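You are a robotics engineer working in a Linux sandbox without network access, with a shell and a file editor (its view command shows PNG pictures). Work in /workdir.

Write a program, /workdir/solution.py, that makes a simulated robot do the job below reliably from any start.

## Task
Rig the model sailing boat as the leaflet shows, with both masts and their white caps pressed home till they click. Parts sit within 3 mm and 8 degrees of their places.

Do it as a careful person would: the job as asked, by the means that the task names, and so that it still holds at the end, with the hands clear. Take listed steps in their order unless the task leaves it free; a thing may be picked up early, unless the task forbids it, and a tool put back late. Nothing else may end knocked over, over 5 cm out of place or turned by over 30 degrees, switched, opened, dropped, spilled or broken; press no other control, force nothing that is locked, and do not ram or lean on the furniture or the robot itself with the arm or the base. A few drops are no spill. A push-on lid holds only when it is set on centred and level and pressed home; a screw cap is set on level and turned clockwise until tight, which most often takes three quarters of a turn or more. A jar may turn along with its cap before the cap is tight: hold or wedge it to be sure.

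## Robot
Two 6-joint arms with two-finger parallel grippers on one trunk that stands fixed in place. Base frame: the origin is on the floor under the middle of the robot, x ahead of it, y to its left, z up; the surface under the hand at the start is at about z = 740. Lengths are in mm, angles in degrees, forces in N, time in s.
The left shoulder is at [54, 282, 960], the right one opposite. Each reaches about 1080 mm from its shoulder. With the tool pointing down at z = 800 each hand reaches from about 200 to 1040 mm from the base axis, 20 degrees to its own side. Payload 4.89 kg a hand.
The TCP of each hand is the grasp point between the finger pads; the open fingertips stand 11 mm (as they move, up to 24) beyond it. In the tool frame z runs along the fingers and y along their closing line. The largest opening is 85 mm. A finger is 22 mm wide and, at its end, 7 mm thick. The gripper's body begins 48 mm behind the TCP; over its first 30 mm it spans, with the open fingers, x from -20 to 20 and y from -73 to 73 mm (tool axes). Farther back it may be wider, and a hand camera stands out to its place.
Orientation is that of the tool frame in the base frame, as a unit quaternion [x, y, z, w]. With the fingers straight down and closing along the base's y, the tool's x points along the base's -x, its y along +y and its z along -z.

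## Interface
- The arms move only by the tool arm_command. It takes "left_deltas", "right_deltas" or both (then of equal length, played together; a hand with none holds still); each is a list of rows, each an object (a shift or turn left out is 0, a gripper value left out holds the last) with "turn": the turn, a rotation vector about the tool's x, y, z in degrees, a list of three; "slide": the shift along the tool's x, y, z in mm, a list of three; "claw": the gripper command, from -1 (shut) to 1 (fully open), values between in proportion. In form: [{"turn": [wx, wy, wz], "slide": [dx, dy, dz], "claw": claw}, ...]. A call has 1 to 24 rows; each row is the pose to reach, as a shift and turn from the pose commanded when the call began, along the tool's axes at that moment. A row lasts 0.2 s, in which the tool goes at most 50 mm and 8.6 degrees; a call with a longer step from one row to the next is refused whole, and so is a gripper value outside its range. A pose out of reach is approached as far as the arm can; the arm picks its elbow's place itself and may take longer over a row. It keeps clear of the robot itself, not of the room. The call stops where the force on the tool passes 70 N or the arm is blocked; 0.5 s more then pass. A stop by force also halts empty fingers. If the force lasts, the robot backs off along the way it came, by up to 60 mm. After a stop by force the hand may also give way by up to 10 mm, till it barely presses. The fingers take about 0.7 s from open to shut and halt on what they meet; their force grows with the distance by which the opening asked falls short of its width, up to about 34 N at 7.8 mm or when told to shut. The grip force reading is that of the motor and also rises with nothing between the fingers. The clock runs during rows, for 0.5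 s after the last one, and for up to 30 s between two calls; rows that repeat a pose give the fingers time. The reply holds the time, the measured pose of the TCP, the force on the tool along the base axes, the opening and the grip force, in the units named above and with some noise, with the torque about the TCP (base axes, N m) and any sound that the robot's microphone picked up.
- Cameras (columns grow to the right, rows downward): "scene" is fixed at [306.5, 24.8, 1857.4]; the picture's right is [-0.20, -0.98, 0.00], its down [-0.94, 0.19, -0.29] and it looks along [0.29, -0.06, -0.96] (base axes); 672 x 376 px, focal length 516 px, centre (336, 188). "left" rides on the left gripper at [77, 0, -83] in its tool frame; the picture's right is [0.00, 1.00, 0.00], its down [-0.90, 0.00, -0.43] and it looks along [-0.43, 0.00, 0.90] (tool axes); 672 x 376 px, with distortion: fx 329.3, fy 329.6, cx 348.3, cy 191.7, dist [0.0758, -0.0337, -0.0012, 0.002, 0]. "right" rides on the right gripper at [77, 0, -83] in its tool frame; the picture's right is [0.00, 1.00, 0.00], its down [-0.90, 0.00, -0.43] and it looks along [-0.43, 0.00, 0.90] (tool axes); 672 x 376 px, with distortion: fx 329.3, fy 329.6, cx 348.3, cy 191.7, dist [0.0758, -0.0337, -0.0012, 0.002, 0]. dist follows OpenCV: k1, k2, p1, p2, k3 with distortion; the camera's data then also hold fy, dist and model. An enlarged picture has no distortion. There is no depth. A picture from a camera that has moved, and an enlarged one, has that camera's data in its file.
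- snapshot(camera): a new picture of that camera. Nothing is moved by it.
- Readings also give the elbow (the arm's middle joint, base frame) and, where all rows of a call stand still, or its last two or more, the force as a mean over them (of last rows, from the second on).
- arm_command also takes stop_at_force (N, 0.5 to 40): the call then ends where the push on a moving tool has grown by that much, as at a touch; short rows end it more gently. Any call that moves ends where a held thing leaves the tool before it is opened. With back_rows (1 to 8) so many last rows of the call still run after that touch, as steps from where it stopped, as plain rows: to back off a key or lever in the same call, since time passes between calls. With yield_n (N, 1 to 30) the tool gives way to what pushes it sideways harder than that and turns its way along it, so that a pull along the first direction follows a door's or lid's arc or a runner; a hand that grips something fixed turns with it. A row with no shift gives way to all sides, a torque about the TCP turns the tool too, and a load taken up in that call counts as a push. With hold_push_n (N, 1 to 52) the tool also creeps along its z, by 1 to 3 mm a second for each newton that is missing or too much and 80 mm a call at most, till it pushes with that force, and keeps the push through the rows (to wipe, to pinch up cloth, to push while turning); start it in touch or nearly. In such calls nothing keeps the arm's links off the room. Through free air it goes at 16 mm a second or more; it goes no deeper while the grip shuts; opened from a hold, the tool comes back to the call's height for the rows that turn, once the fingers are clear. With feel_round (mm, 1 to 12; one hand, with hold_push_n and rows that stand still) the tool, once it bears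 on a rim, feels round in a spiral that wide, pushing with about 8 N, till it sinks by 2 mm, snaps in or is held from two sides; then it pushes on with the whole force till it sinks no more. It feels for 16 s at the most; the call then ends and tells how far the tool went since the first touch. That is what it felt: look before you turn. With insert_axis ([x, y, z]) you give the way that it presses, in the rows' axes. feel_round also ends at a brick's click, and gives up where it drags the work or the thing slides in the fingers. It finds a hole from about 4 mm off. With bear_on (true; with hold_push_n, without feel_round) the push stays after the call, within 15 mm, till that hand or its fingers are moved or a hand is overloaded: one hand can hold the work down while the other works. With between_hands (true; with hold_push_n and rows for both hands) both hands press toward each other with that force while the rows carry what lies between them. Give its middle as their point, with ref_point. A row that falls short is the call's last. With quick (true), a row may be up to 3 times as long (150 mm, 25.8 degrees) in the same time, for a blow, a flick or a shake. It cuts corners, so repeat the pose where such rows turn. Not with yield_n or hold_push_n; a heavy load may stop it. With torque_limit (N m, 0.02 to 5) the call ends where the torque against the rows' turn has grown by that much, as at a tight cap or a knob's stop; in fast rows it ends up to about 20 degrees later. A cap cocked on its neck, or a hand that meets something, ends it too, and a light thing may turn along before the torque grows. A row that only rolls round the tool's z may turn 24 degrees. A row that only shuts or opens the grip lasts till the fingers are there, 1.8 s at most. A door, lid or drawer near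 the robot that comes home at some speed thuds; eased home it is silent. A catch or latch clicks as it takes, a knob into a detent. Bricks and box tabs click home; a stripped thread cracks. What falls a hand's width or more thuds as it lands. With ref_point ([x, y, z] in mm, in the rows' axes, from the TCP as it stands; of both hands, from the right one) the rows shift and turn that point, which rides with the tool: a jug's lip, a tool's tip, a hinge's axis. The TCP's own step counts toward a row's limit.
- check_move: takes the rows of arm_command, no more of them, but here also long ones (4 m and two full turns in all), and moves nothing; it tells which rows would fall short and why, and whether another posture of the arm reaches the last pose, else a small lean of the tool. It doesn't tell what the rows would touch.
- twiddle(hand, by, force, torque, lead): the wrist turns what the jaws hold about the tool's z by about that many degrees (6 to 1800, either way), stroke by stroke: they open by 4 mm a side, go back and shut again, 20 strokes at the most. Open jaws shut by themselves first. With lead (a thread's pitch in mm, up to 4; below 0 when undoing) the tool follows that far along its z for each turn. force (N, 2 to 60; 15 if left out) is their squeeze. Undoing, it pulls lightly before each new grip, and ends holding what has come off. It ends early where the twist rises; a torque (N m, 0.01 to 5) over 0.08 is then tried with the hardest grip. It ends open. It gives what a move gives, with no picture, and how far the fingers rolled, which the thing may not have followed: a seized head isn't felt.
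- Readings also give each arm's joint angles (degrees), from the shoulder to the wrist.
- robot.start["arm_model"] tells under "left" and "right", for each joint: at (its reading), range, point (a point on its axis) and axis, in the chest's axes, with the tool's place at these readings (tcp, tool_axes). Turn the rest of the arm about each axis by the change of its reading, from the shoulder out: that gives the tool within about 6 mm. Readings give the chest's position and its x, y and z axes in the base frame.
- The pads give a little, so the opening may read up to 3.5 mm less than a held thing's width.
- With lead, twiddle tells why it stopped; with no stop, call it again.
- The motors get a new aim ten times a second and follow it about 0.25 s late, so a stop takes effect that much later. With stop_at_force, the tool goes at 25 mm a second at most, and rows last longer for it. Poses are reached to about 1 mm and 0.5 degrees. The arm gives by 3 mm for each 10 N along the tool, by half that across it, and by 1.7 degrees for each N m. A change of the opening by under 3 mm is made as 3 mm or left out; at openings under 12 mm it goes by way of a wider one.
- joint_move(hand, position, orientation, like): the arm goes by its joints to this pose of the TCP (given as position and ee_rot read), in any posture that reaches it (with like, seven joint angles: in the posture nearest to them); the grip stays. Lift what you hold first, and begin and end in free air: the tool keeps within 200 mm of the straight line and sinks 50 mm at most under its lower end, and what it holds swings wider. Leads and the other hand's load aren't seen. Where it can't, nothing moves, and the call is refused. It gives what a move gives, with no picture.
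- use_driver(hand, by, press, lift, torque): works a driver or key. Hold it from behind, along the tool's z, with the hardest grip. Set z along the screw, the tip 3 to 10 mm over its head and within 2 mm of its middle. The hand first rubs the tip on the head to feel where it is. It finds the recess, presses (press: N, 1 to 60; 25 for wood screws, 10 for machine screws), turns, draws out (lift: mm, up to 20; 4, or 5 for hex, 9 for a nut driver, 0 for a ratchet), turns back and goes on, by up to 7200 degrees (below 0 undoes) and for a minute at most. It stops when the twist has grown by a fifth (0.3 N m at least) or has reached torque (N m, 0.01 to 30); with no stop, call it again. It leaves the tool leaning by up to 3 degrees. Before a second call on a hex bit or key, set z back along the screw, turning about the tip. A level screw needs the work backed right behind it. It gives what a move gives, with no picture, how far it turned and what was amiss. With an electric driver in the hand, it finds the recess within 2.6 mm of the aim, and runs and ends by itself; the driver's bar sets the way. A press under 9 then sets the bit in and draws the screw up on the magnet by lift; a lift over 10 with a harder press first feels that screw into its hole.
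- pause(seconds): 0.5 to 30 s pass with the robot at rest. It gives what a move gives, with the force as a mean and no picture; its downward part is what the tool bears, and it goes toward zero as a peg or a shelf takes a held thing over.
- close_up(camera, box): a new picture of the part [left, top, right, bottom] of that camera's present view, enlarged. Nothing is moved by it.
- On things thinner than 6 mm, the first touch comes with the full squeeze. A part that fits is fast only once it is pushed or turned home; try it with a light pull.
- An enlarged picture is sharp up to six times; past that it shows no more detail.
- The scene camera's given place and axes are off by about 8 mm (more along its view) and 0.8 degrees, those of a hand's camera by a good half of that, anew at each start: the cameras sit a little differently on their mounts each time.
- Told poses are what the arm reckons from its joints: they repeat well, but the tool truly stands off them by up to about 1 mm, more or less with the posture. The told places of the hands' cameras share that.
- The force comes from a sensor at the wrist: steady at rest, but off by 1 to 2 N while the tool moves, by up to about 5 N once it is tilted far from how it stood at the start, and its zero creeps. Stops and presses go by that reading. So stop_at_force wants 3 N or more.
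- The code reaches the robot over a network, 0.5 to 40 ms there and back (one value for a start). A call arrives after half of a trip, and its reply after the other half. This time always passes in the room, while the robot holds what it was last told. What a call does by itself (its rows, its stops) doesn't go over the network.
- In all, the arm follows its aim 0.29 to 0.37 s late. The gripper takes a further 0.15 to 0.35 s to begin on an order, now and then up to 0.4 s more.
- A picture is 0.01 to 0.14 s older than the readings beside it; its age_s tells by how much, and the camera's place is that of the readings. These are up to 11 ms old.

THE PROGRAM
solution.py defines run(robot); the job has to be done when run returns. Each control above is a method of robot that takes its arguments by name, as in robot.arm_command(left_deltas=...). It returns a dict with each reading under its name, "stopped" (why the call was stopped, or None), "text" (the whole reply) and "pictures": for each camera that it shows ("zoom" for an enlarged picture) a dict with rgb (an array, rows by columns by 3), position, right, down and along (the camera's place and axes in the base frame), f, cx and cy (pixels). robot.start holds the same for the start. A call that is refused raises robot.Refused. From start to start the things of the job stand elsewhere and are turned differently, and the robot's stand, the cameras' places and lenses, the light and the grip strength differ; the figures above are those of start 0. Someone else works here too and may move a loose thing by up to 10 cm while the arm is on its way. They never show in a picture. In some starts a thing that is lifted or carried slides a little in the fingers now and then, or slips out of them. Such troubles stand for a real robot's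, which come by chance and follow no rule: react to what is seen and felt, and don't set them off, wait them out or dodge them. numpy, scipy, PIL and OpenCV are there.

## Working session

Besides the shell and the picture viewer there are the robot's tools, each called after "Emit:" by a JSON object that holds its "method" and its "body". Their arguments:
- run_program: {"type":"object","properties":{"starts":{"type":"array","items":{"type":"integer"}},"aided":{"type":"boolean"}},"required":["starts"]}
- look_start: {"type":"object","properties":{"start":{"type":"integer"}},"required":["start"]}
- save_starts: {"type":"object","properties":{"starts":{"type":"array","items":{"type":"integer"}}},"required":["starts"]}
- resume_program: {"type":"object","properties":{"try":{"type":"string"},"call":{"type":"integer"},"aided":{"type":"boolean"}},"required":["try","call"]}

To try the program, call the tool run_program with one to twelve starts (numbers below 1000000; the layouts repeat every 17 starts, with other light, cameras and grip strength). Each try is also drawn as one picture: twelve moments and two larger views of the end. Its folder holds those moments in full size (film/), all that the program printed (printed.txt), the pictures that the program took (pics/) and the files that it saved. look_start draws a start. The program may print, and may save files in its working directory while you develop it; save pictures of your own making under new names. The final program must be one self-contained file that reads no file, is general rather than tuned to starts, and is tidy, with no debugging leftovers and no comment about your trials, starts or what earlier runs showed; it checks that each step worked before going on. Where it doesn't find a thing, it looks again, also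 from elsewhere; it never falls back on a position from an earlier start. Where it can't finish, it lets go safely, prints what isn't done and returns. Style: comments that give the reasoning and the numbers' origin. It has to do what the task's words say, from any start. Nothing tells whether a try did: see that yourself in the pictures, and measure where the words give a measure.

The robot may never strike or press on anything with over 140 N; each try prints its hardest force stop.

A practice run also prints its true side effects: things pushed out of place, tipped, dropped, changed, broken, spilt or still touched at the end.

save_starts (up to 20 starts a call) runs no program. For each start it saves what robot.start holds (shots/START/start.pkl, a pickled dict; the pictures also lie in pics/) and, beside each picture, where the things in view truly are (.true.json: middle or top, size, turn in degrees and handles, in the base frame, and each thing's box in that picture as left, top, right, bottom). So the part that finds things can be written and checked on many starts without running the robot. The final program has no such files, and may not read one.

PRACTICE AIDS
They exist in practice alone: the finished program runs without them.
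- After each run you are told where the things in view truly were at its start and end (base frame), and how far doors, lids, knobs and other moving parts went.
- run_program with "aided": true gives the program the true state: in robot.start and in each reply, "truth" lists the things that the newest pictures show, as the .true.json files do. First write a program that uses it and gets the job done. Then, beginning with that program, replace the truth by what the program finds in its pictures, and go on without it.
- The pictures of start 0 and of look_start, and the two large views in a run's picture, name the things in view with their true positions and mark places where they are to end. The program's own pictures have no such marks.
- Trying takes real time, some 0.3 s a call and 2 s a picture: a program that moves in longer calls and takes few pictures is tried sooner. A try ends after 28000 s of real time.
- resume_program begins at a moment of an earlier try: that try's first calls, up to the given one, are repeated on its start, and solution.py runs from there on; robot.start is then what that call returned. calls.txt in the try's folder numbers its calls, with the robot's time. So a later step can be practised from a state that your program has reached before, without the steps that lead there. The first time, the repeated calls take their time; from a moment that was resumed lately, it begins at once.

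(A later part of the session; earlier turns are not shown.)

```bash
cd /workdir && cat src/d_arm.py src/e_scene.py
```

```text
# ---------------------------------------------------------------------------- arms

# Link lengths, as robot.start["arm_model"] gives them.
UPPER_ARM, FOREARM, WRIST_ASIDE, WRIST_AHEAD, WRIST_TO_TCP = 425.0, 392.2, 133.3, 99.7, 242.0
REACH = 803.0               # shoulder to wrist; at 817 the elbow is straight
LINK = 62.0                 # radius that covers the links and their joint housings
ROLL_LIMIT = 170.0          # the last joint stops at 175


def lean_and_yaw(R):
    """Tool axes as a lean of the fingers off the vertical (rotation vector) and a yaw."""
    lean = swing(-Z, R[:3, 2])
    x = turn(-lean) @ -R[:3, 0]
    return lean, np.degrees(np.arctan2(x[1], x[0]))


def tool_axes(lean, yaw):
    return turn(lean) @ turn(np.multiply.outer(yaw, Z)) @ DOWN


def wrap(degrees):
    return (degrees + 180) % 360 - 180


class Arm:
    """One arm: its readings, its inverse kinematics and its basic moves."""

    def __init__(self, robot, side):
        self.robot, self.side = robot, side
        self.sign = 1 if side == "left" else -1
        self.base = np.add(robot.start["chest position"], robot.start["arm_model"][side]["point"][0])
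        self.camera_error = np.eye(4)   # true camera in the told camera's axes, found by calibration
        self.read(robot.start)
        self.mount = inverse(self.tool) @ told_camera(robot.start["pictures"][side])
        self.home = pose((380, self.sign * 560, 1150), tool_axes(0 * Z, self.sign * 20))

    def read(self, reply):
        self.tool = pose(reply[self.side + "_position"], Rotation.from_quat(reply[self.side + "_ee_rot"]).as_matrix())
        self.force = np.array(reply[self.side + "_contact_force"], float)
        self.opening = max(0.0, reply[self.side + "_opening"])
        return reply

    @property
    def pose(self):
        return self.tool

    def skin(self, tool, opening):
        """Surface points of the gripper and, roughly, of the links from the elbow on."""
        axes = np.vstack([steps(a, b, 25) for a, b in itertools.pairwise(self.posture(tool)[2])])
        return np.vstack([apply(tool, gripper_model(round(opening)).skin), (axes[:, None] + 50 * COMPASS[::3]).reshape(-1, 3)])

    def posture(self, tools):
        """Elbow-up solution for tool poses: shoulder-to-wrist stretch, wrist roll, and the joints' places."""
        z = tools[..., :3, 2]
        hub = tools[..., :3, 3] - WRIST_TO_TCP * z - self.base
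        radius = np.maximum(norm(hub[..., :2]), WRIST_ASIDE + 1)
        pan = np.arctan2(hub[..., 1], hub[..., 0]) + self.sign * np.arcsin(WRIST_ASIDE / radius)
        across = np.stack([-np.sin(pan), np.cos(pan), 0 * pan], -1)
        ahead = unit(np.cross(z, across))
        bend = hub - WRIST_AHEAD * ahead
        wrist = bend + self.sign * WRIST_ASIDE * across
        stretch = norm(wrist)
        along = np.minimum((stretch ** 2 + UPPER_ARM ** 2 - FOREARM ** 2) / (2 * stretch), UPPER_ARM)[..., None]
        elbow = along * unit(wrist) + np.sqrt(UPPER_ARM ** 2 - along ** 2) * np.cross(unit(wrist), across)
        roll = np.degrees(np.arctan2(np.sum(tools[..., :3, 1] * ahead, -1), -np.sum(tools[..., :3, 0] * ahead, -1)))
        # The wrist locks up when the fingers point along the elbow's axis, and the gripper meets the
        # forearm when they point back at it; both count as out of reach.
        awkward = (abs(np.sum(z * across, -1)) > 0.93) | (np.sum(z * unit(wrist - elbow), -1) < -0.55) | (stretch < 230)
        return np.where(awkward, 1e3, stretch), roll, self.base + np.stack([elbow, wrist, bend, hub], -2)

    def reaches(self, tools, spare=0.0):
        stretch, roll, _ = self.posture(tools)
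        return (stretch < REACH - spare) & (abs(roll) < ROLL_LIMIT - spare / 3)

    def send(self, tools, claw=None, **options):
        """One call through the given tool poses, which are taken relative to where the tool is."""
        relative = inverse(self.tool) @ np.asarray(tools)
        rows = [{"slide": T[:3, 3].tolist(), "turn": turn_of(T[:3, :3]).tolist()} for T in relative]
        if claw is not None:
            rows[0]["claw"] = float(claw)
        return self.read(self.robot.arm_command(**{self.side + "_deltas": rows}, **options))

    def between(self, a, b, step, turn_step=7.5):
        """Tool poses from a (left out) to b: straight, and rolling the way the wrist can."""
        (lean0, yaw0), (lean1, yaw1) = lean_and_yaw(a), lean_and_yaw(b)
        if angle(a[:3, 0], b[:3, 0]) + angle(a[:3, 2], b[:3, 2]) < 20:
            spin = wrap(yaw1 - yaw0)
        else:
            roll = self.posture(a)[1] - self.posture(b)[1]      # the joint counts against the yaw
            spin = roll + wrap(yaw1 - yaw0 - roll)
        n = int(np.ceil(max(norm(b[:3, 3] - a[:3, 3]) / step, (abs(spin) + norm(lean1 - lean0)) / turn_step, 1)))
        t = np.arange(1, n + 1) / n
        return pose(a[:3, 3] + np.outer(t, b[:3, 3] - a[:3, 3]),
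                    tool_axes(lean0 + np.outer(t, lean1 - lean0), yaw0 + t * spin))

    def move(self, *goals, step=45.0, opening=None):
        """Go through free air by straight legs; a row is repeated at each corner so it isn't cut."""
        rows, at = [], self.tool
        for goal in goals:
            rows += list(self.between(at, goal, step)) + [goal]
            at = goal
        while rows:
            # A call's rows are turns from its first pose, so they must stay short of a half turn.
            count = min(len(rows), 22)
            reply = self.send(rows[:count], None if opening is None else claw_for(opening))
            rows = rows[count:]
            if reply["stopped"]:
                raise Trouble(f"the {self.side} arm was stopped on its way")
        if norm(self.tool[:3, 3] - goals[-1][:3, 3]) > 6:
            raise Trouble(f"the {self.side} arm fell short of its goal")

    def glide(self, goal, step=1.3, **options):
        """A short, slow, straight move in one call."""
        step = max(step, norm(goal[:3, 3] - self.tool[:3, 3]) / 22)
        return self.send(list(self.between(self.tool, goal, step, 2.5))[:23] + [goal], **options)

    def set_fingers(self, opening):
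        """Open or shut where the hand is; 0 squeezes with full force."""
        return self.send([self.tool] * 2, claw_for(opening))


def claw_for(opening):
    return np.clip(opening / 42.6 - 1, -1, 1)


def told_camera(picture):
    u, _, vt = np.linalg.svd(np.column_stack([picture[k] for k in ("right", "down", "along")]))
    return pose(picture["position"], u @ vt)


# ---------------------------------------------------------------------------- the things on the table

class Thing:
    """A model and its pose, which is kept relative to whatever carries it."""

    def __init__(self, name, model):
        self.name, self.model = name, model
        self.offset = self.carrier = None

    @property
    def pose(self):
        return self.offset if self.carrier is None else self.carrier.pose @ self.offset

    @property
    def middle(self):
        return apply(self.pose, self.model.middle[None])[0]

    def put(self, T, carrier=None):
        self.carrier, self.offset = carrier, T if carrier is None else inverse(carrier.pose) @ T


Grip = collections.namedtuple("Grip", "tool point width cost")


def grips_at(points, closings, width, bites, cost=0.0):
    """Every way, 15 degrees apart, to pinch at the points; bite is how far the fingertips go past them."""
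    for point, closing, bite, around in itertools.product(points, closings, bites, range(0, 360, 15)):
        z = turn(around * closing) @ axes_along(closing)[:, 0]
        R = np.column_stack([np.cross(closing, z), closing, z])
        yield Grip(pose(point + (bite - fingertip(width)) * z, R), point, width, cost + 0.3 * (max(bites) - bite))


def round_about(axis, step):
    return turn(np.arange(0, 360, step)[:, None] * axis)


class Part(Thing):
    """A part of the kit.

    It belongs at goal in the frame of its base.  It first meets its seat when it is entry above
    that, at its points mating.  twins are its symmetries, rests its places in the fixtures.
    """

    def __init__(self, name, model, base, goal, entry, mating, grips, twins=(np.eye(3),), rests=(), clicks=False):
        super().__init__(name, model)
        self.base, self.goal, self.entry, self.mating = base, goal, entry, np.array(mating, float)
        self.grips, self.twins, self.rests, self.clicks = list(grips), pose(R=twins), rests, clicks
        self.grip, self.done = None, False

    def seat(self):
        return self.base.pose @ self.goal

    def bases(self):
        """What the part is to rest on, from the hull up."""
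        return (self.base.bases() if isinstance(self.base, Part) else []) + [self.base]


def kit_for(hull):
    """The parts in the leaflet's order."""
    half_turns = turn([0 * Z, 180 * Z])
    radial = round_about(Z, 15)[:, :, 0]
    parts = [Part("name board", board_model(), hull, spot(0, SLOT_Y, STAND + 16), 11, patch((-55, 55), [0], [-16]),
                  [*grips_at(patch([0], [0], [12]), (Y, -Y), 6, (3, 6)), *grips_at(patch((-30, 30), [0], [12]), (Y, -Y), 6, (3, 6), 3),
                   *grips_at(patch((-42, 42), [0], [0]), (Z, -Z), 32, (2,), 3)],
                  half_turns, rests=[spot(*BOARD_REST, PLATE_TOP + 16, -90)])]
    keg = keg_model()
    for x, name in zip(RING_X, ("aft keg", "forward keg")):
        parts.append(Part(name, keg, hull, spot(x, 0, SOLE + 18), 71 - SOLE, [0 * Z],
                          grips_at(patch([0], [0], (-7, 7)), radial, 22, (4, 8)),
                          np.vstack([round_about(Z, 30), round_about(Z, 30) @ turn(180 * X)])))
    thwarts = {}
    for colour, rest in zip(STATION, (64, 120, 176)):
        spread = PIN_SPREAD[colour]
        grips = [grip for y in (0, 10, -10, 20, -20) for grip in grips_at([y * Y], (X, -X), 26, (2.5, 5), abs(y) / 8)]
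        grips += grips_at([spread * Y, -spread * Y], (Z, -Z), 6.8, (6,), 8)
        thwarts[colour] = Part(colour + " thwart", thwart_model(colour), hull, spot(STATION[colour], 0, GUNWALE + 3.5), 12,
                               [spread * Y, -spread * Y], grips, np.vstack([half_turns, half_turns @ turn(180 * X)]),
                               [spot(0, rest, RAIL_TOP + 3.4, 90)])
    parts += thwarts.values()
    pole = pole_model()
    for i, x in enumerate(POLE_X):
        grips = [grip for y in (25, 40, 55, 70, 110)
                 for grip in grips_at([y * Y], round_about(Y, 15)[:, :, 0], 10.7, (4,), abs(y - 50) / 8)]
        parts.append(Part(f"pole {i + 1}", pole, hull, spot(x, -half_beam(x), GUNWALE + 5.5), 16, [0 * Y, 2 * half_beam(x) * Y],
                          grips, turn([0 * Y, 180 * Y]), [spot(-118, 265 + 32 * k, RAIL_TOP + 5.5, -90) for k in range(6)]))
    foot = [-PEG * Z]
    parts.append(Part("steering oar", oar_model(), thwarts["orange"], spot(0, 0, 3.5), PEG, foot,
                      [*grips_at([24 * Z], (Y, -Y), 15.7, (6, 10)), *grips_at([9 * Z], (Y, -Y), 15.7, (5,), 4),
                       *grips_at([(-50, 0, 10.7)], (Y, -Y), 8, (3,), 12)], rests=[spot(*OAR_SOCKET, SOCKET_TOP, -90)]))
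    masts = []
    for name, colour, thwart, socket in zip(("mainsail", "foresail"), MAST_TOP, ("green", "yellow"), MAST_SOCKETS):
        top = MAST_TOP[colour]
        grips = [*grips_at([(top - 13) * Z], radial, 12, (4.5, 10)), *grips_at([20 * Z], radial, 12, (4.5,), 4),
                 *grips_at(patch([0], [0], (45, 80)), (Y, -Y), 12, (4.5,), 2)]
        masts.append(Part(name, mast_model(colour), thwarts[thwart], spot(0, 0, 3.5, SAIL_TURN), PEG, foot, grips,
                          rests=[spot(*socket, SOCKET_TOP, SAIL_TURN - 90) @ pose(R=turn(2 * Y))], clicks=True))
    cap = cap_model()
    return parts + masts + [Part(mast.name + "'s cap", cap, mast, spot(0, 0, top), 10, [0 * Z],
                                 grips_at([8 * Z], radial, 18, (3, 5.5)), round_about(Z, 30), clicks=True)
                            for mast, top in zip(masts, MAST_TOP.values())]


class Scene:
    """What is known of the table, and whether an arm can pass there."""

    def __init__(self, robot):
        self.robot = robot
        self.arms = [Arm(robot, "left"), Arm(robot, "right")]
        self.hull, self.fixtures = Thing("hull", hull_model()), Thing("fixtures", fixtures_model())
        self.easel, self.neighbour = Thing("easel", easel_model()), Thing("next table", neighbour_model())
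        self.parts = kit_for(self.hull)

    def known(self, *but):
        things = [self.hull, self.fixtures, self.easel, self.neighbour] + self.parts
        return [thing for thing in things if thing.offset is not None and thing not in but]

    def solids(self, *but):
        return sum((thing.model.solids.at(thing.pose) for thing in self.known(*but)), Solids())

    def skin(self, *but):
        return np.vstack([NOWHERE] + [apply(thing.pose, thing.model.skin) for thing in self.known(*but)])

    def load(self, arm):
        return next((part for part in self.parts if part.carrier is arm), None)

    def on_table(self, points):
        x, y, _ = apply(inverse(self.fixtures.pose), points).T
        return (x > TABLE_X[0]) & (x < TABLE_X[1]) & (y > TABLE_Y[0]) & (y < TABLE_Y[1])

    def obstacles(self, arm, *but):
        """Surface points of all that an arm must not touch, the other arm too."""
        other = self.arms[1 - self.arms.index(arm)]
        return np.vstack([self.skin(self.load(arm), *but), other.skin(other.tool, other.opening)])

    def clearance(self, arm, tools, opening, points, load=None, enough=-1e3):
        """Least gap from the arm, and from a held part, to the table and the points; 30 at the most."""
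        solids = gripper_model(round(opening)).solids + (load.model.solids.at(load.offset) if load else Solids())
        corners = solids.corners().reshape(-1, 3)
        low, high, least = corners.min(0) - 30, corners.max(0) + 30, 30.0
        sparse = points[points[:, 2] > TABLE + 30][::7]
        for tool, joints in zip(tools, arm.posture(tools)[2]):
            q = (points - tool[:3, 3]) @ tool[:3, :3]
            q = q[((q > low) & (q < high)).all(1)]
            least = min(least, apply(tool, corners)[:, 2].min() - TABLE, solids.gap(q, 30), joints[:, 2].min() - LINK - TABLE)
            for a, b in itertools.pairwise(joints):
                along = np.clip((sparse - a) @ (b - a) / np.sum((b - a) ** 2), 0, 1)
                least = min(least, norm(sparse - a - along[:, None] * (b - a)).min() - LINK)
            if least < enough:
                break
        return least

    def route(self, arm, goal, opening):
        """Corners of a clear way to the goal: straight, else over the top, else round by the side."""
        start, load, points = arm.tool, self.load(arm), self.obstacles(arm)
        margin = min(22, self.clearance(arm, np.array([start, goal]), opening, points, load) - 1.5)

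        def corner(T, height, inward):
            by = inward * unit((arm.base - T[:3, 3]) * (1, 1, 0))
            return shifted(T, by + max(0, height - T[2, 3]) * Z)

        def routes():
            yield [goal]
            for rise, inward in sorted(itertools.product(range(0, 330, 45), (0, 70, 150)), key=sum):
                height = min(start[2, 3], goal[2, 3]) + rise
                yield [corner(start, height, inward), corner(goal, height, inward), goal]
            for _ in range(150):
                a, b = (shifted(T, RANDOM.uniform((-120, -120, 0), (120, 120, 200))) for T in (start, goal))
                between = pose(RANDOM.uniform((400, -350, 950), (800, 350, 1200)), arm.between(a, b, 1e3, 40)[0, :3, :3])
                yield [a, between, b, goal] if RANDOM.random() < 0.5 else [a, b, goal]

        for corners in routes():
            tools = np.vstack([arm.between(a, b, 18) for a, b in itertools.pairwise([start] + corners)])
            if arm.reaches(tools, -6).all() and self.clearance(arm, tools, opening, points, load, margin) >= margin:
                return corners
        raise Trouble(f"no clear way for the {arm.side} arm")

    def travel(self, arm, goal, opening=None):
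        """Move through free air, setting the fingers on the way unless they hold something."""
        loaded = self.load(arm) is not None
        corners = self.route(arm, goal, arm.opening if opening is None else max(opening, arm.opening))
        arm.move(*corners, step=30 if loaded else 45, opening=None if loaded else opening)

    def give_way(self, to):
        """Park the other arm."""
        arm = self.arms[1 - self.arms.index(to)]
        if norm(arm.tool[:3, 3] - arm.home[:3, 3]) > 20 and not self.load(arm):
            self.travel(arm, arm.home)
```

```bash
cd /workdir && cat src/f_looking.py src/g_handling.py
```

```text
# ---------------------------------------------------------------------------- looking

SURE = 0.6          # share of its edges that a true fit meets; false ones stay near 0.4 to 0.5
SMALL = 25.0        # from afar, a thing of less radius can't be told upright from upside down


def sighting(target, ways, yaws, distance, dip=19.0):
    """Tool poses whose camera looks at the target from the given directions.

    The line of sight runs dip degrees off the tool's axis, which is well above the fingers in the picture.
    """
    R = turn(swing(-Z, -ways)) @ turn(np.multiply.outer(yaws, Z)) @ DOWN @ turn(dip * Y)
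    return pose(target + distance * ways - R @ CAMERA[:3, 3], R)


def jittered(model, T, shift, twist, count=800):
    spread = RANDOM.normal(size=(count, 6)) * np.repeat([shift, twist], 3) * RANDOM.random((count, 1))
    return T @ pose(model.middle + spread[:, :3], turn(spread[:, 3:])) @ pose(-model.middle)


class Lookout(Scene):
    """Finds the things with the hand cameras."""

    def shoot(self, arm, points, margin=14.0):
        """An enlarged picture of the points, with a margin in millimetres round them."""
        whole = self.robot.start["pictures"][arm.side]
        size = np.array(np.shape(whole["rgb"])[1::-1], float)
        q = apply(inverse(arm.tool @ arm.mount @ arm.camera_error), points)
        depth = np.maximum(q[:, 2:], 30)
        uv, pad = q[:, :2] / depth * whole["f"] + (whole["cx"], whole["cy"]), margin / depth * whole["f"]
        low, high = np.clip((uv - pad).min(0), 0, size), np.clip((uv + pad).max(0), 0, size)
        extent = size * np.clip(max((high - low) / size), 0.2, 1)
        corner = np.clip((low + high - extent) / 2, 0, size - extent)
        return self.zoom(arm, np.concatenate([corner, corner + extent]))

    def zoom(self, arm, box):
        reply = self.robot.close_up(camera=arm.side, box=[int(round(v)) for v in box])
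        return View(reply["pictures"]["zoom"], arm)

    def viewpoints(self, arm, target, distance):
        slant, bearing, yaw = patch((5, 20, 35, 50), range(0, 360, 30), range(0, 360, 30)).T
        ways = (turn(bearing[:, None] * Z) @ turn(slant[:, None] * Y))[:, :, 2]
        tools = sighting(target, ways, yaw, distance)
        ok = arm.reaches(tools, 8) & (tools[:, 2, 2] < -0.55)
        return tools[ok], ways[ok]

    def look(self, points, but=(), unlike=(), arms=None, like=None, margin=14.0):
        """Picture the points from a viewpoint that sees them well and differs from the directions unlike."""
        target = points.mean(0)
        distance = 170 + 1.2 * (norm(points - target).max() + margin)
        options = []
        for arm in arms or [arm for arm in self.arms if not self.load(arm)]:
            for further in (0, 70, 150):
                tools, ways = self.viewpoints(arm, target, distance + further)
                near = arm.tool if like is None else like
                cost = (further / 6 + angle(ways, Z) / 3 + angle(tools[:, :3, 2], -Z) / 4 + norm(tools[:, :3, 3] - near[:3, 3]) / 40
                        + abs(arm.posture(tools)[1] - arm.posture(near)[1]) / 12)
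                for way in unlike:
                    cost += 2 * np.maximum(32 - angle(ways, way), 0)
                options += [(c, arm, tool) for c, tool in zip(cost, tools)]
        solids, skin, best = self.solids(*but), self.skin(), (np.inf,)
        for cost, arm, tool in sorted(options, key=lambda option: option[0])[:400]:
            if cost > best[0]:
                break
            cost += 80 * solids.hide(points, (tool @ CAMERA)[:3, 3]).mean()
            if cost < best[0] and self.clearance(arm, tool[None], 85, skin) > 25:
                best = cost, arm, tool
        if len(best) == 1:
            raise Trouble("no viewpoint")
        self.give_way(best[1])
        self.travel(*best[1:], 60)
        return self.shoot(best[1], points, margin)

    def survey(self):
        """Picture the whole table from 470 mm above it, in overlapping strips and from alternate sides."""
        views = []
        for arm in self.arms:
            if self.load(arm):
                continue
            self.give_way(arm)
            for x, y in ((600, 550), (780, 420), (600, 290), (760, 160), (600, 30)):
                eye, aim = np.array([x, arm.sign * y, TABLE + 470]), np.array([x / 2 + 360, arm.sign * y, TABLE])
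                self.travel(arm, sighting(aim, unit(eye - aim), -arm.sign * 90.0, norm(eye - aim), 15), 85)
                views += [self.zoom(arm, box) for box in ((0, 30, 356, 229), (316, 30, 672, 229))]
        return views

    def candidates(self, thing, views, hints=(), anywhere=False):
        """Possible poses of a thing, best first: near the hinted poses, or anywhere in the views."""
        model, riders = thing.model, [part for part in self.parts if part.carrier is thing]
        solids = self.solids(thing, *riders)
        masks = masks_for(views, self.skin(*[t for t in self.known() if t is not self.fixtures]),
                          self.skin(self.fixtures, thing, *riders))
        poses = list(hints)
        for hint in hints:
            poses += list(search(model, jittered(model, hint, 8, 8), masks, 3.5, 16))
        if anywhere:
            seeds = guesses(model, masks, 20000)
            middles, lowest = apply(seeds, model.middle[None])[:, 0], apply(seeds, model.marks)[..., 2].min(1)
            gaps = cKDTree(self.skin(thing, *riders)).query(middles, distance_upper_bound=model.radius + 5)[0]
            # Leave out guesses that are off the table, inside something or up in the air.
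            seeds = seeds[self.on_table(middles) & (gaps > 0.7 * np.ptp(model.skin, axis=0).min() / 2)
                          & ((lowest < TABLE + 3) | np.isfinite(gaps))]
            poses += list(search(model, seeds, masks, 3 + model.radius / 20, 60)) if len(seeds) else []
        fits = [refine(model, T, views, solids) for T in poses]
        fits = [fit for fit in fits if self.plausible(thing, fit.pose, self.solids(thing, self.neighbour, *riders))]
        if not fits:
            return []
        poses = np.array([fit.pose for fit in fits])
        merits = np.array([fit.support for fit in fits]) + 0.3 * rate(model, poses, masks, 1.2)
        for hint in hints:                                      # things mostly stay where they were
            merits += 0.15 * (norm(apply(poses, model.middle[None]) - apply(hint, model.middle[None]))[:, 0] < 4)
        return [fits[i] for i in distinct(model, poses, merits, 6, 6)]

    def plausible(self, thing, T, solids):
        """A thing can't be inside another or in the table, and doesn't hang in the air."""
        skin = apply(T, np.vstack([thing.model.skin[::3], thing.model.solids.frames[:, :3, 3]]))
        gap, height = solids.gap(skin, 10), skin[:, 2].min() - TABLE
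        return gap > -3 and height > -4 and min(gap, height) < 6 and self.on_table(skin.mean(0)[None])[0]

    def confirm(self, thing, T, arms=None, like=None):
        """Look closely from two sides at where a part should be; note its pose if it is there or near by."""
        for _ in range(3):
            views, marks = [], apply(T, thing.model.marks)
            for _ in range(2):
                views.append(self.look(marks, [thing], [unit(view.eye - marks.mean(0)) for view in views], arms, like))
            fits = self.candidates(thing, views, [T])
            if not fits or fits[0].support < SURE or thing.model.radius < SMALL:
                fits = self.candidates(thing, views, [T], anywhere=True)
            if not fits or fits[0].support < SURE - 0.1:
                return False
            # A fit counts only where the pictures were aimed at it, and so show all of it.
            aimed = norm(apply(fits[0].pose, thing.model.marks).mean(0) - marks.mean(0)) < 12
            T = fits[0].pose
            if aimed and fits[0].support > SURE:
                thing.put(T)
                return True
            if aimed:
                break
        return False

    def find(self, part, views=None):
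        """Look for a part where it was, then round that place, then all over the table."""
        last, part.offset, part.carrier = part.pose, None, None
        if last is not None and self.confirm(part, last):
            return
        for attempt in range(3):
            if attempt or views is None:
                views = self.survey() if attempt or last is None else self.look_round(last[:3, 3])
            rests = [self.fixtures.pose @ rest for rest in part.rests]
            for fit in self.candidates(part, views, rests, anywhere=True)[:4]:
                if self.confirm(part, fit.pose):
                    return
        raise Trouble(f"the {part.name} was not found")

    def look_round(self, place):
        """Three wide views of the table within 150 mm of a place."""
        points, views = np.append(place[:2], TABLE + 20) + patch((-90, 90), (-90, 90), [0]), []
        for _ in range(3):
            views.append(self.look(points, self.parts, [unit(view.eye - points.mean(0)) for view in views], margin=60))
        return views

    def find_standing(self, thing, views, within_x, within_y):
        """The hull or the fixtures, which stand level on the table, turned any way."""
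        x, y, yaw = patch(steps(*within_x, 25), steps(*within_y, 25), range(0, 360, 10)).T
        seeds = pose(np.column_stack([x, y, TABLE + 0 * x]), turn(yaw[:, None] * Z))
        masks = masks_for(views, loose=self.skin(thing, self.fixtures, *self.parts))
        fits = [refine(thing.model, T, views, trust=(8, 8, 2, 0.3, 0.3, 3))
                for T in search(thing.model, seeds, masks, 14, 30, (1, 1, 0, 0, 0, 1))]
        merits = rate(thing.model, np.array([fit.pose for fit in fits]), masks, 2.5)
        return fits[merits.argmax()]

    def calibrate_camera(self, arm):
        """Five views of the hull, turned as far from each other as the arm allows."""
        target = apply(self.hull.pose, [GUNWALE * Z])[0]
        tools = self.viewpoints(arm, target, 330)[0]
        tools = tools[(tools[:, 2, 3] > TABLE + 270) & (tools[:, 2, 2] < -0.75)]    # above the masts and the easel
        chosen = [tools[tools[:, 2, 2].argmin()]]
        while len(chosen) < 5:
            apart = np.min([norm(turn_of(tools[:, :3, :3] @ T[:3, :3].T)) for T in chosen], 0)
            chosen.append(tools[apart.argmax()])
        self.give_way(arm)
        views = []
        for tool in sorted(chosen, key=lambda T: arm.posture(T)[1]):
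            self.travel(arm, tool, 85)
            views.append(self.zoom(arm, (150, 30, 550, 254)))
        self.hull.put(calibrate(arm, self.hull.model, self.hull.pose, views))

    def take_stock(self):
        """Find everything, and calibrate both cameras on the way."""
        for arm in self.arms:
            arm.move(shifted(arm.tool, (TABLE + 390 - arm.tool[2, 3]) * Z), arm.home, opening=85)
        views = self.survey()
        self.hull.put(self.find_standing(self.hull, views, (400, 1000), (-350, 350)).pose)
        for arm in self.arms[::-1]:
            self.calibrate_camera(arm)
        self.fixtures.put(self.find_standing(self.fixtures, views, (400, 1000), (-200, 200)).pose)
        for part in self.spot_parts(views):
            self.find(part, views)

    def spot_parts(self, views):
        """Note what the survey shows of the easel and the parts; returns those that need a closer look."""
        self.neighbour.put(self.fixtures.pose)
        seeds = self.fixtures.pose @ pose(patch([0], steps(-80, 80, 3), [0]))
        self.easel.put(seeds[rate(self.easel.model, seeds, masks_for(views), 3).argmax()])
        doubtful = []
        # Big things first: what they explain can no longer pass for a keg or a cap.
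        for part in sorted(self.parts, key=lambda part: -part.model.radius):
            rests = [self.fixtures.pose @ rest for rest in part.rests]
            rests = [T for T in rests if self.plausible(part, T, self.solids())][:1]
            fits = self.candidates(part, views, rests)
            if not fits or fits[0].support < SURE + 0.1:
                fits = self.candidates(part, views, rests, anywhere=True)
            if fits and fits[0].support > SURE - 0.1:
                part.put(fits[0].pose)
            if not fits or fits[0].support < SURE + 0.1 or part.model.radius < SMALL:
                doubtful.append(part)
        return doubtful


# ---------------------------------------------------------------------------- picking and placing

SLACK, LOOSE = 5.0, 3.5     # room at each pad when closing in on a part, and when letting it go
BACK = 70.0                 # how far off the hand waits before it closes in

Plan = collections.namedtuple("Plan", "arm grip twin")


def backed(tools, distance):
    return tools @ pose(-np.multiply.outer(distance, Z))


def raised(T, height):
    return shifted(T, np.multiply.outer(height, Z))


def strain(arm, tools, rise):
    """What a tool pose costs in lean and reach; infinite if it or the ways to it are out of reach."""
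    stretch, roll, joints = arm.posture(tools)
    cost = (angle(tools[..., :3, 2], -Z) / 14) ** 2 + np.maximum(stretch - 740, 0) / 8 + np.maximum(abs(roll) - 120, 0) / 10
    ok = (arm.reaches(tools, 12) & arm.reaches(backed(tools, BACK), 6) & arm.reaches(raised(tools, rise), 6)
          & (joints[..., 2].min(-1) > TABLE + LINK + 5))
    return np.where(ok, cost, np.inf)


def cramp(gap):
    """What a tight clearance costs."""
    return np.inf if gap < 0.4 else 1.2 * max(5 - gap, 0) ** 2


def cheapest(costs, extra, tries=1500):
    """Index of the least cost once extra(index), which is slow to get, is added; and that cost."""
    best, least = None, np.inf
    for flat in np.argsort(costs, axis=None)[:tries]:
        index = np.unravel_index(flat, costs.shape)
        if costs[index] >= least - 1:
            break
        total = costs[index] + extra(*index)
        if total < least:
            best, least = index, total
    return best, least


class Handler(Lookout):
    """Plans and makes the moves that take one part to its seat."""

    def fits_hand(self, part, grip):
        """Can the open fingers slide onto the part, and does it touch only the pads once they are shut?"""
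        skin = apply(inverse(grip.tool), part.model.skin)
        way_in = (skin + np.array([0, 12, 30])[:, None, None] * Z).reshape(-1, 3)
        return (gripper_model(round(grip.width)).solids[2:].gap(skin, 3) > 1
                and gripper_model(round(grip.width + 2 * SLACK)).solids.gap(way_in, 3) > 1)

    def room(self, arm, tool, opening, points, rise):
        """What the clearance costs at a tool pose and on the ways to it, along the fingers and from above."""
        tools = np.vstack([backed(tool, (0, 12, 35, BACK)), raised(tool, (rise / 3, rise))])
        points = points[norm(points - tool[:3, 3]) < 650]
        return cramp(self.clearance(arm, tools, opening, points, enough=0.4))

    def blindness(self, part, grip):
        """What it costs that the hand's camera sees little of the held part round its mating points."""
        T = inverse(grip.tool)
        points = outline(part.model.edges, T, CAMERA[:3, 3])[0]
        points = points[norm(points[:, None] - apply(T, part.mating)).min(1) < 30]
        q = apply(inverse(CAMERA), points)
        seen = (abs(q[:, :2]) < q[:, 2:] * (0.95, 0.52)).all(1)
        solids = gripper_model(round(grip.width)).solids[:-2] + part.model.solids.at(T)
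        seen[seen] = ~solids.hide(points[seen], CAMERA[:3, 3])
        return 60 * max(0.3 - seen.mean(), 0)

    def options(self, part):
        """Costs of taking a part (arm x grip) and of seating it (arm x grip x twin), quick and slow shares."""
        grips, rise = np.array([grip.tool for grip in part.grips]), part.entry + 30
        picks, places = part.pose @ grips, (part.seat() @ part.twins)[None] @ grips[:, None]
        points = self.skin(part)

        @functools.cache
        def grip_cost(g):
            return part.grips[g].cost if self.fits_hand(part, part.grips[g]) else np.inf

        @functools.cache
        def pick_cost(a, g):
            return grip_cost(g) + (np.isfinite(grip_cost(g))
                                   and self.room(self.arms[a], picks[g], part.grips[g].width + 2 * SLACK, points, rise))

        @functools.cache
        def place_cost(a, g, t):
            return self.blindness(part, part.grips[g]) + self.room(self.arms[a], places[g, t], part.grips[g].width + 2 * LOOSE, points, rise)

        return (np.array([strain(arm, picks, rise) for arm in self.arms]), pick_cost,
                np.array([strain(arm, places, rise) for arm in self.arms]), place_cost)

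    def plan(self, part):
        """The best arm, grip and symmetry for taking a part straight to its seat, and their cost."""
        picks, pick_cost, places, place_cost = self.options(part)
        best, cost = cheapest(picks[..., None] + places,
                              lambda a, g, t: pick_cost(a, g) + (np.isfinite(pick_cost(a, g)) and place_cost(a, g, t)), 20000)
        return best and Plan(self.arms[best[0]], part.grips[best[1]], part.twins[best[2]]), cost

    def pick(self, part, arm, grip):
        """Take hold of a part; a last picture from just above tells if it is still there."""
        self.give_way(arm)
        self.travel(arm, backed(part.pose @ grip.tool, BACK), grip.width + 2 * SLACK)
        view = self.shoot(arm, apply(part.pose, part.model.marks))
        fit = refine(part.model, part.pose, [view], self.solids(part), trust=(1, 1, 1, 2, 2, 2))
        best = max([fit] + self.candidates(part, [view], [part.pose]), key=lambda fit: fit.support)
        if fit.support < max(SURE - 0.05, best.support - 0.05):
            raise Trouble(f"the {part.name} is not where it was")
        part.put(fit.pose, part.carrier)
        tool = part.pose @ grip.tool
        arm.move(backed(tool, 30), step=15)
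        arm.glide(tool, 3, stop_at_force=8)
        if norm(arm.tool[:3, 3] - tool[:3, 3]) > 3:
            arm.move(backed(arm.tool, BACK), step=15)
            raise Trouble(f"the fingers met something on their way to the {part.name}")
        arm.set_fingers(0)
        if not grip.width - 4.5 < arm.opening < grip.width + 2.5:
            arm.set_fingers(max(grip.width, arm.opening) + 2 * SLACK)
            arm.move(backed(arm.tool, BACK), step=15)
            raise Trouble(f"the fingers missed the {part.name}")
        aside = apply(inverse(arm.tool) @ part.pose, [grip.point])[0, 1]        # shutting has centred it
        part.put(shifted(part.pose, -aside * arm.tool[:3, 1]), arm)
        part.grip, part.done = grip, False

    def line_up(self, part, arm, twin):
        """Measure the held part and its seat in one picture, so that the camera's own errors cancel."""
        seat = part.seat() @ twin
        near = part.model.marks[norm(part.model.marks[:, None] - part.mating).min(1) < 70]
        view = self.shoot(arm, np.vstack([apply(part.pose, near), apply(seat, part.mating)]), 22)
        # The pads fix the part along their closing line; in their plane it may have slid and turned.
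        about = pose(apply(part.pose, [part.grip.point])[0], arm.tool[:3, :3])
        fit = refine(part.model, part.pose, [view], self.solids(part), (1.5, 0.7, 1.5, 2, 3, 2), about)
        part.put(fit.pose, arm)
        supports = [fit.support]
        for base in part.bases():
            trust = (1.5, 1.5, 1, 0.2, 0.2, 0.4) if base is self.hull else (0.6, 0.6, 0.3, 0.5, 0.5, 0.7)
            fit = refine(base.model, base.pose, [view], self.solids(base), trust, pose(seat[:3, 3]))
            base.put(fit.pose, base.carrier)
            supports.append(fit.support)
        return supports

    def place(self, part, arm, twin):
        def tool_at(height):
            return raised(part.seat() @ twin, height) @ inverse(part.offset)

        self.travel(arm, tool_at(part.entry + 22))
        self.line_up(part, arm, twin)
        for _ in range(3):
            arm.glide(tool_at(part.entry + 3), 4)
            self.line_up(part, arm, twin)
            if norm((apply(part.pose, part.mating) - apply(part.seat() @ twin, part.mating))[:, :2]).max() < 0.45:
                break
        arm.glide(tool_at(-3), stop_at_force=6)

    def let_go(self, part, arm):
        arm.set_fingers(part.grip.width + 2 * LOOSE)
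        part.put(part.pose, part.base)
        arm.move(backed(arm.tool, BACK), step=15)
```

```bash
cd /workdir && cat dev/log.py dev/run1.py dev/lib.py dev/mont.py mk.sh; ls runs; ls runs/015_start17 | head -30
```

```text
# ---- development only: logging and checkpoints
import pickle, time, sys, os
np.set_printoptions(precision=2, suppress=True, linewidth=200)
def brief(T): return f'{T[:3,3].round(1)} yaw {np.degrees(np.arctan2(T[1,0],T[0,0])):.1f} tilt {angle(T[:3,2],Z):.1f}'
LOG = dict(views=[], n=0, t=0); LOGF = open('log.txt', 'w')
def log(*a): print(*a, file=LOGF, flush=True)
class Spy:
    def __init__(s, r): s.r = r; s.start = r.start; s.Refused = r.Refused
    def __getattr__(s, k):
        def call(**kw):
            LOG['n'] += 1; r = getattr(s.r, k)(**kw); LOG['t'] = r.get('time_s', LOG['t'])
            opt = {a: b for a, b in kw.items() if not a.endswith('deltas')}
            snd = [l for l in r['text'].split('\n') if 'sound' in l.lower() or 'heard' in l.lower() or 'feel' in l.lower() or 'felt' in l.lower()]
            if k == 'arm_command' and (opt or r['stopped'] or snd):
                sd = 'left' if 'left_deltas' in kw else 'right'
                log(f"   #{LOG['n']} {opt} {r[sd+'_position']} F{r[sd+'_contact_force']} o{r[sd+'_opening']}", (r['stopped'] or '')[:60], *snd)
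            return r
        return call
def spy(cls, name, after):
    old = getattr(cls, name)
    def new(self, *a, **k):
        t = time.process_time(); r = old(self, *a, **k); after(self, r, time.process_time() - t, *a, **k); return r
    setattr(cls, name, new)
def _zoom(self, v, dt, arm, box):
    v.n = len(LOG['views'])
    LOG['views'].append(dict(side=arm.side, told=v.told, f=v.f, centre=v.centre, tool=arm.tool, opening=arm.opening, err=arm.camera_error, things={t.name: t.pose for t in self.known()}))
    pickle.dump(LOG['views'], open('views.pkl', 'wb'))
spy(Lookout, 'zoom', _zoom)
spy(Lookout, 'candidates', lambda s, f, dt, th, views, hints=(), anywhere=False: log(f'  cand {th.name} v{views[0].n}-{views[-1].n}', 'any' * anywhere, np.array([x.support for x in f[:3]]), brief(f[0].pose) if f else '', '%.1fs' % dt))
def gripinfo(g): return f'pt {g.point} z {g.tool[:3,2]} y {g.tool[:3,1]} w{g.width}'
def _plan(s, r, dt, part):
    p = r[0]; log(f' plan {part.name} cost {r[1]:.1f} {dt:.1f}s', p and f'{p.arm.side} {gripinfo(p.grip)} tilt {angle((part.pose@p.grip.tool)[:3,2],-Z):.0f}/{angle((part.seat()@p.twin@p.grip.tool)[:3,2],-Z):.0f}')
spy(Handler, 'plan', _plan)
spy(Handler, 'pick', lambda s, r, dt, part, arm, grip: log(f' picked #{LOG["n"]} o{arm.opening}'))
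def miss(part, twin): return twist_of(inverse(part.seat()) @ part.pose @ inverse(twin))
def _line(s, r, dt, part, arm, twin):
    LOG['views'][-1]['things'] = {t.name: t.pose for t in s.known()}
    log(f'  line v{len(LOG["views"])-1} #{LOG["n"]} sup', np.array(r), 'miss', miss(part, twin), 'hand', twist_of(pose(-apply(inverse(part.grip.tool),[part.grip.point])[0]) @ part.offset @ part.grip.tool @ pose(apply(inverse(part.grip.tool),[part.grip.point])[0])))
spy(Handler, 'line_up', _line)
def save(j, tag):
    things = [j.hull, j.fixtures, j.easel, j.neighbour] + j.parts; owners = things + j.arms
    pickle.dump(dict(start={k: v for k, v in j.robot.start.items() if k != 'truth'}, err=[a.camera_error for a in j.arms], n=LOG['n'],
        things=[(t.offset, None if t.carrier is None else owners.index(t.carrier), getattr(t, 'done', 0), tuple(t.grip) if getattr(t, 'grip', None) else None) for t in things]), open(f'state_{LOG["n"]}.pkl', 'wb'))
    log(f'== {tag} call {LOG["n"]} t={LOG["t"]:.0f}')
def restore(cls, robot, path):
    d = pickle.load(open(path, 'rb')); now = robot.start; robot.start = d['start']; j = cls(robot); LOG['n'] = d['n']
    things = [j.hull, j.fixtures, j.easel, j.neighbour] + j.parts; owners = things + j.arms
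    now = robot.pause(seconds=.5)
    for a, e in zip(j.arms, d['err']): a.camera_error = e; a.read(now)
    for t, (o, c, done, g) in zip(things, d['things']): t.offset, t.carrier, t.done, t.grip = o, None if c is None else owners[c], done, g and Grip(*g)
    return j
def run(robot):
    j=Handler(Spy(robot)); j.take_stock(); save(j,'stock')
    a=j.arms[1]; j.give_way(a)
    for x,tilt in ((14,0),(14,8)):
        T=j.hull.pose@spot(x,SLOT_Y,28)@pose(R=turn(tilt*X))@pose((0,0,23.6),DOWN)
        j.travel(a,backed(T,100),6); a.glide(backed(T,60),4); a.glide(backed(T,30),stop_at_force=4)['stopped'] or a.glide(backed(T,3),stop_at_force=4)
        log('tip in hull',apply(inverse(j.hull.pose)@a.tool,[23.6*Z]),a.opening); a.move(backed(T,100),step=15)
    for p in j.parts[1:13]:
        pl,c=j.plan(p)
        if not pl: continue
        j.pick(p,pl.arm,pl.grip); pl.arm.glide(raised(pl.arm.tool,p.entry+30),4); j.place(p,pl.arm,pl.twin); log('  end',miss(p,pl.twin)); j.let_go(p,pl.arm); save(j,p.name)
import glob,pickle,json,sys,time,os
for _f in sorted(glob.glob('/workdir/src/*.py')): exec(compile(open(_f).read(),_f,'exec'))
np.set_printoptions(precision=2,suppress=True,linewidth=170)
STARTS=[17,18,19,20,21,22,24,25,27,28,29,31]
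def raw(start):
    d=glob.glob(f'/workdir/runs/01[23]_start{start}')[0]
    V=pickle.load(open(d+'/views.pkl','rb'))
    for v,f in zip(V,sorted(glob.glob(d+'/pics/*zoom.png'))): v['rgb']=cv2.imread(f)[:,:,::-1].copy()
    return V
def truth(start):
    out={}
    for f in glob.glob(f'/workdir/shots/{start%17}/pics/*.true.json'):
        for t in json.load(open(f))['things']: out[(t['name'],tuple(t['centre']))]=t
    return list(out.values())
class FakeArm:
    def __init__(s,side): s.side=side; s.camera_error=np.eye(4)
def views_of(start,cal=True):
    arms={s:FakeArm(s) for s in('left','right')}; out=[]
    for v in raw(start):
        a=arms[v['side']]; a.tool=v['tool']; a.opening=v['opening']; w=View(v,a); w.kind=v['kind']; out.append(w)
    if cal:
        c=pickle.load(open(f'/tmp/cal{start}.pkl','rb'))
        for s in arms: arms[s].camera_error=c[s]
    return arms,out
def overlay(view,items,others=None):
    im=view.rgb[:,:,::-1].copy()
    for m,T in items:
        e=m.edges[in_sight(m,T,view,others or Solids())]
        for u in view.project(outline(e,T,view.eye)[0])[0]: cv2.circle(im,tuple((u*16).astype(int)),14,(255,0,255),-1,cv2.LINE_AA,4)
    return im
def show(ims,cols=2,scale=1,out='/tmp/m.png'):
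    ims=list(ims)
    while len(ims)%cols: ims.append(ims[0]*0)
    cv2.imwrite(out,cv2.resize(np.vstack([np.hstack(ims[i:i+cols]) for i in range(0,len(ims),cols)]),None,fx=scale,fy=scale,interpolation=cv2.INTER_AREA))
def brief(T): return f'{T[:3,3].round(1)} yaw {np.degrees(np.arctan2(T[1,0],T[0,0])):.1f} tilt {angle(T[:3,2],Z):.1f}'
def logged(run):
    d=glob.glob(f'/workdir/runs/{run}*')[0]; L=pickle.load(open(d+'/views.pkl','rb')); fs=sorted(glob.glob(d+'/pics/*zoom.png'),key=lambda f:int(os.path.basename(f).split('_')[0])); out=[]
    for l,f in zip(L,fs[len(fs)-len(L):] if len(fs)>len(L)+1 else fs):
        a=FakeArm(l['side']); a.tool=l['tool']; a.opening=l['opening']; a.camera_error=[x for x in L if x['side']==l['side']][-1]['err']
        v=View(dict(rgb=cv2.imread(f)[:,:,::-1],f=l['f'],cx=l['centre'][0]+.5,cy=l['centre'][1]+.5,position=l['told'][:3,3],right=l['told'][:3,0],down=l['told'][:3,1],along=l['told'][:3,2]),a); v.things=l['things']; v.n=len(out); out.append(v)
    return out
def plain(v): return v.rgb[:,:,::-1].copy()
import sys,cv2,glob,numpy as np
# usage: mont.py out cols scale files...
out=sys.argv[1]; cols=int(sys.argv[2]); sc=float(sys.argv[3]); fs=sys.argv[4:]
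a=[]
for f in fs:
    im=cv2.imread(f); im=cv2.resize(im,None,fx=sc,fy=sc,interpolation=cv2.INTER_CUBIC if sc>1 else cv2.INTER_AREA)
    if a and im.shape!=a[0].shape: im=cv2.resize(im,a[0].shape[1::-1])
    cv2.putText(im,f.split('/')[-1][:-4],(4,14),0,0.5,(255,0,255),1); a.append(im)
while len(a)%cols: a.append(a[0]*0)
cv2.imwrite(out,np.vstack([np.hstack(a[i:i+cols]) for i in range(0,len(a),cols)]))
#!/bin/sh
cd /workdir && cat src/*.py > solution.py
002_start1
003_start1
004_start6
005_start6
006_start4
007_start4
008_start6
009_start1
009_start7
010_start17
011_start17
012_start17
012_start18
013_start19
013_start20
013_start21
013_start22
013_start24
013_start25
013_start27
013_start28
013_start29
013_start31
014_start17
014_start18
015_start17
calls.txt
film
film.png
log.txt
pics
printed.txt
solution.py
state_105.pkl
state_118.pkl
state_135.pkl
state_153.pkl
state_168.pkl
state_185.pkl
state_200.pkl
state_217.pkl
state_230.pkl
state_243.pkl
state_260.pkl
state_74.pkl
views.pkl
```

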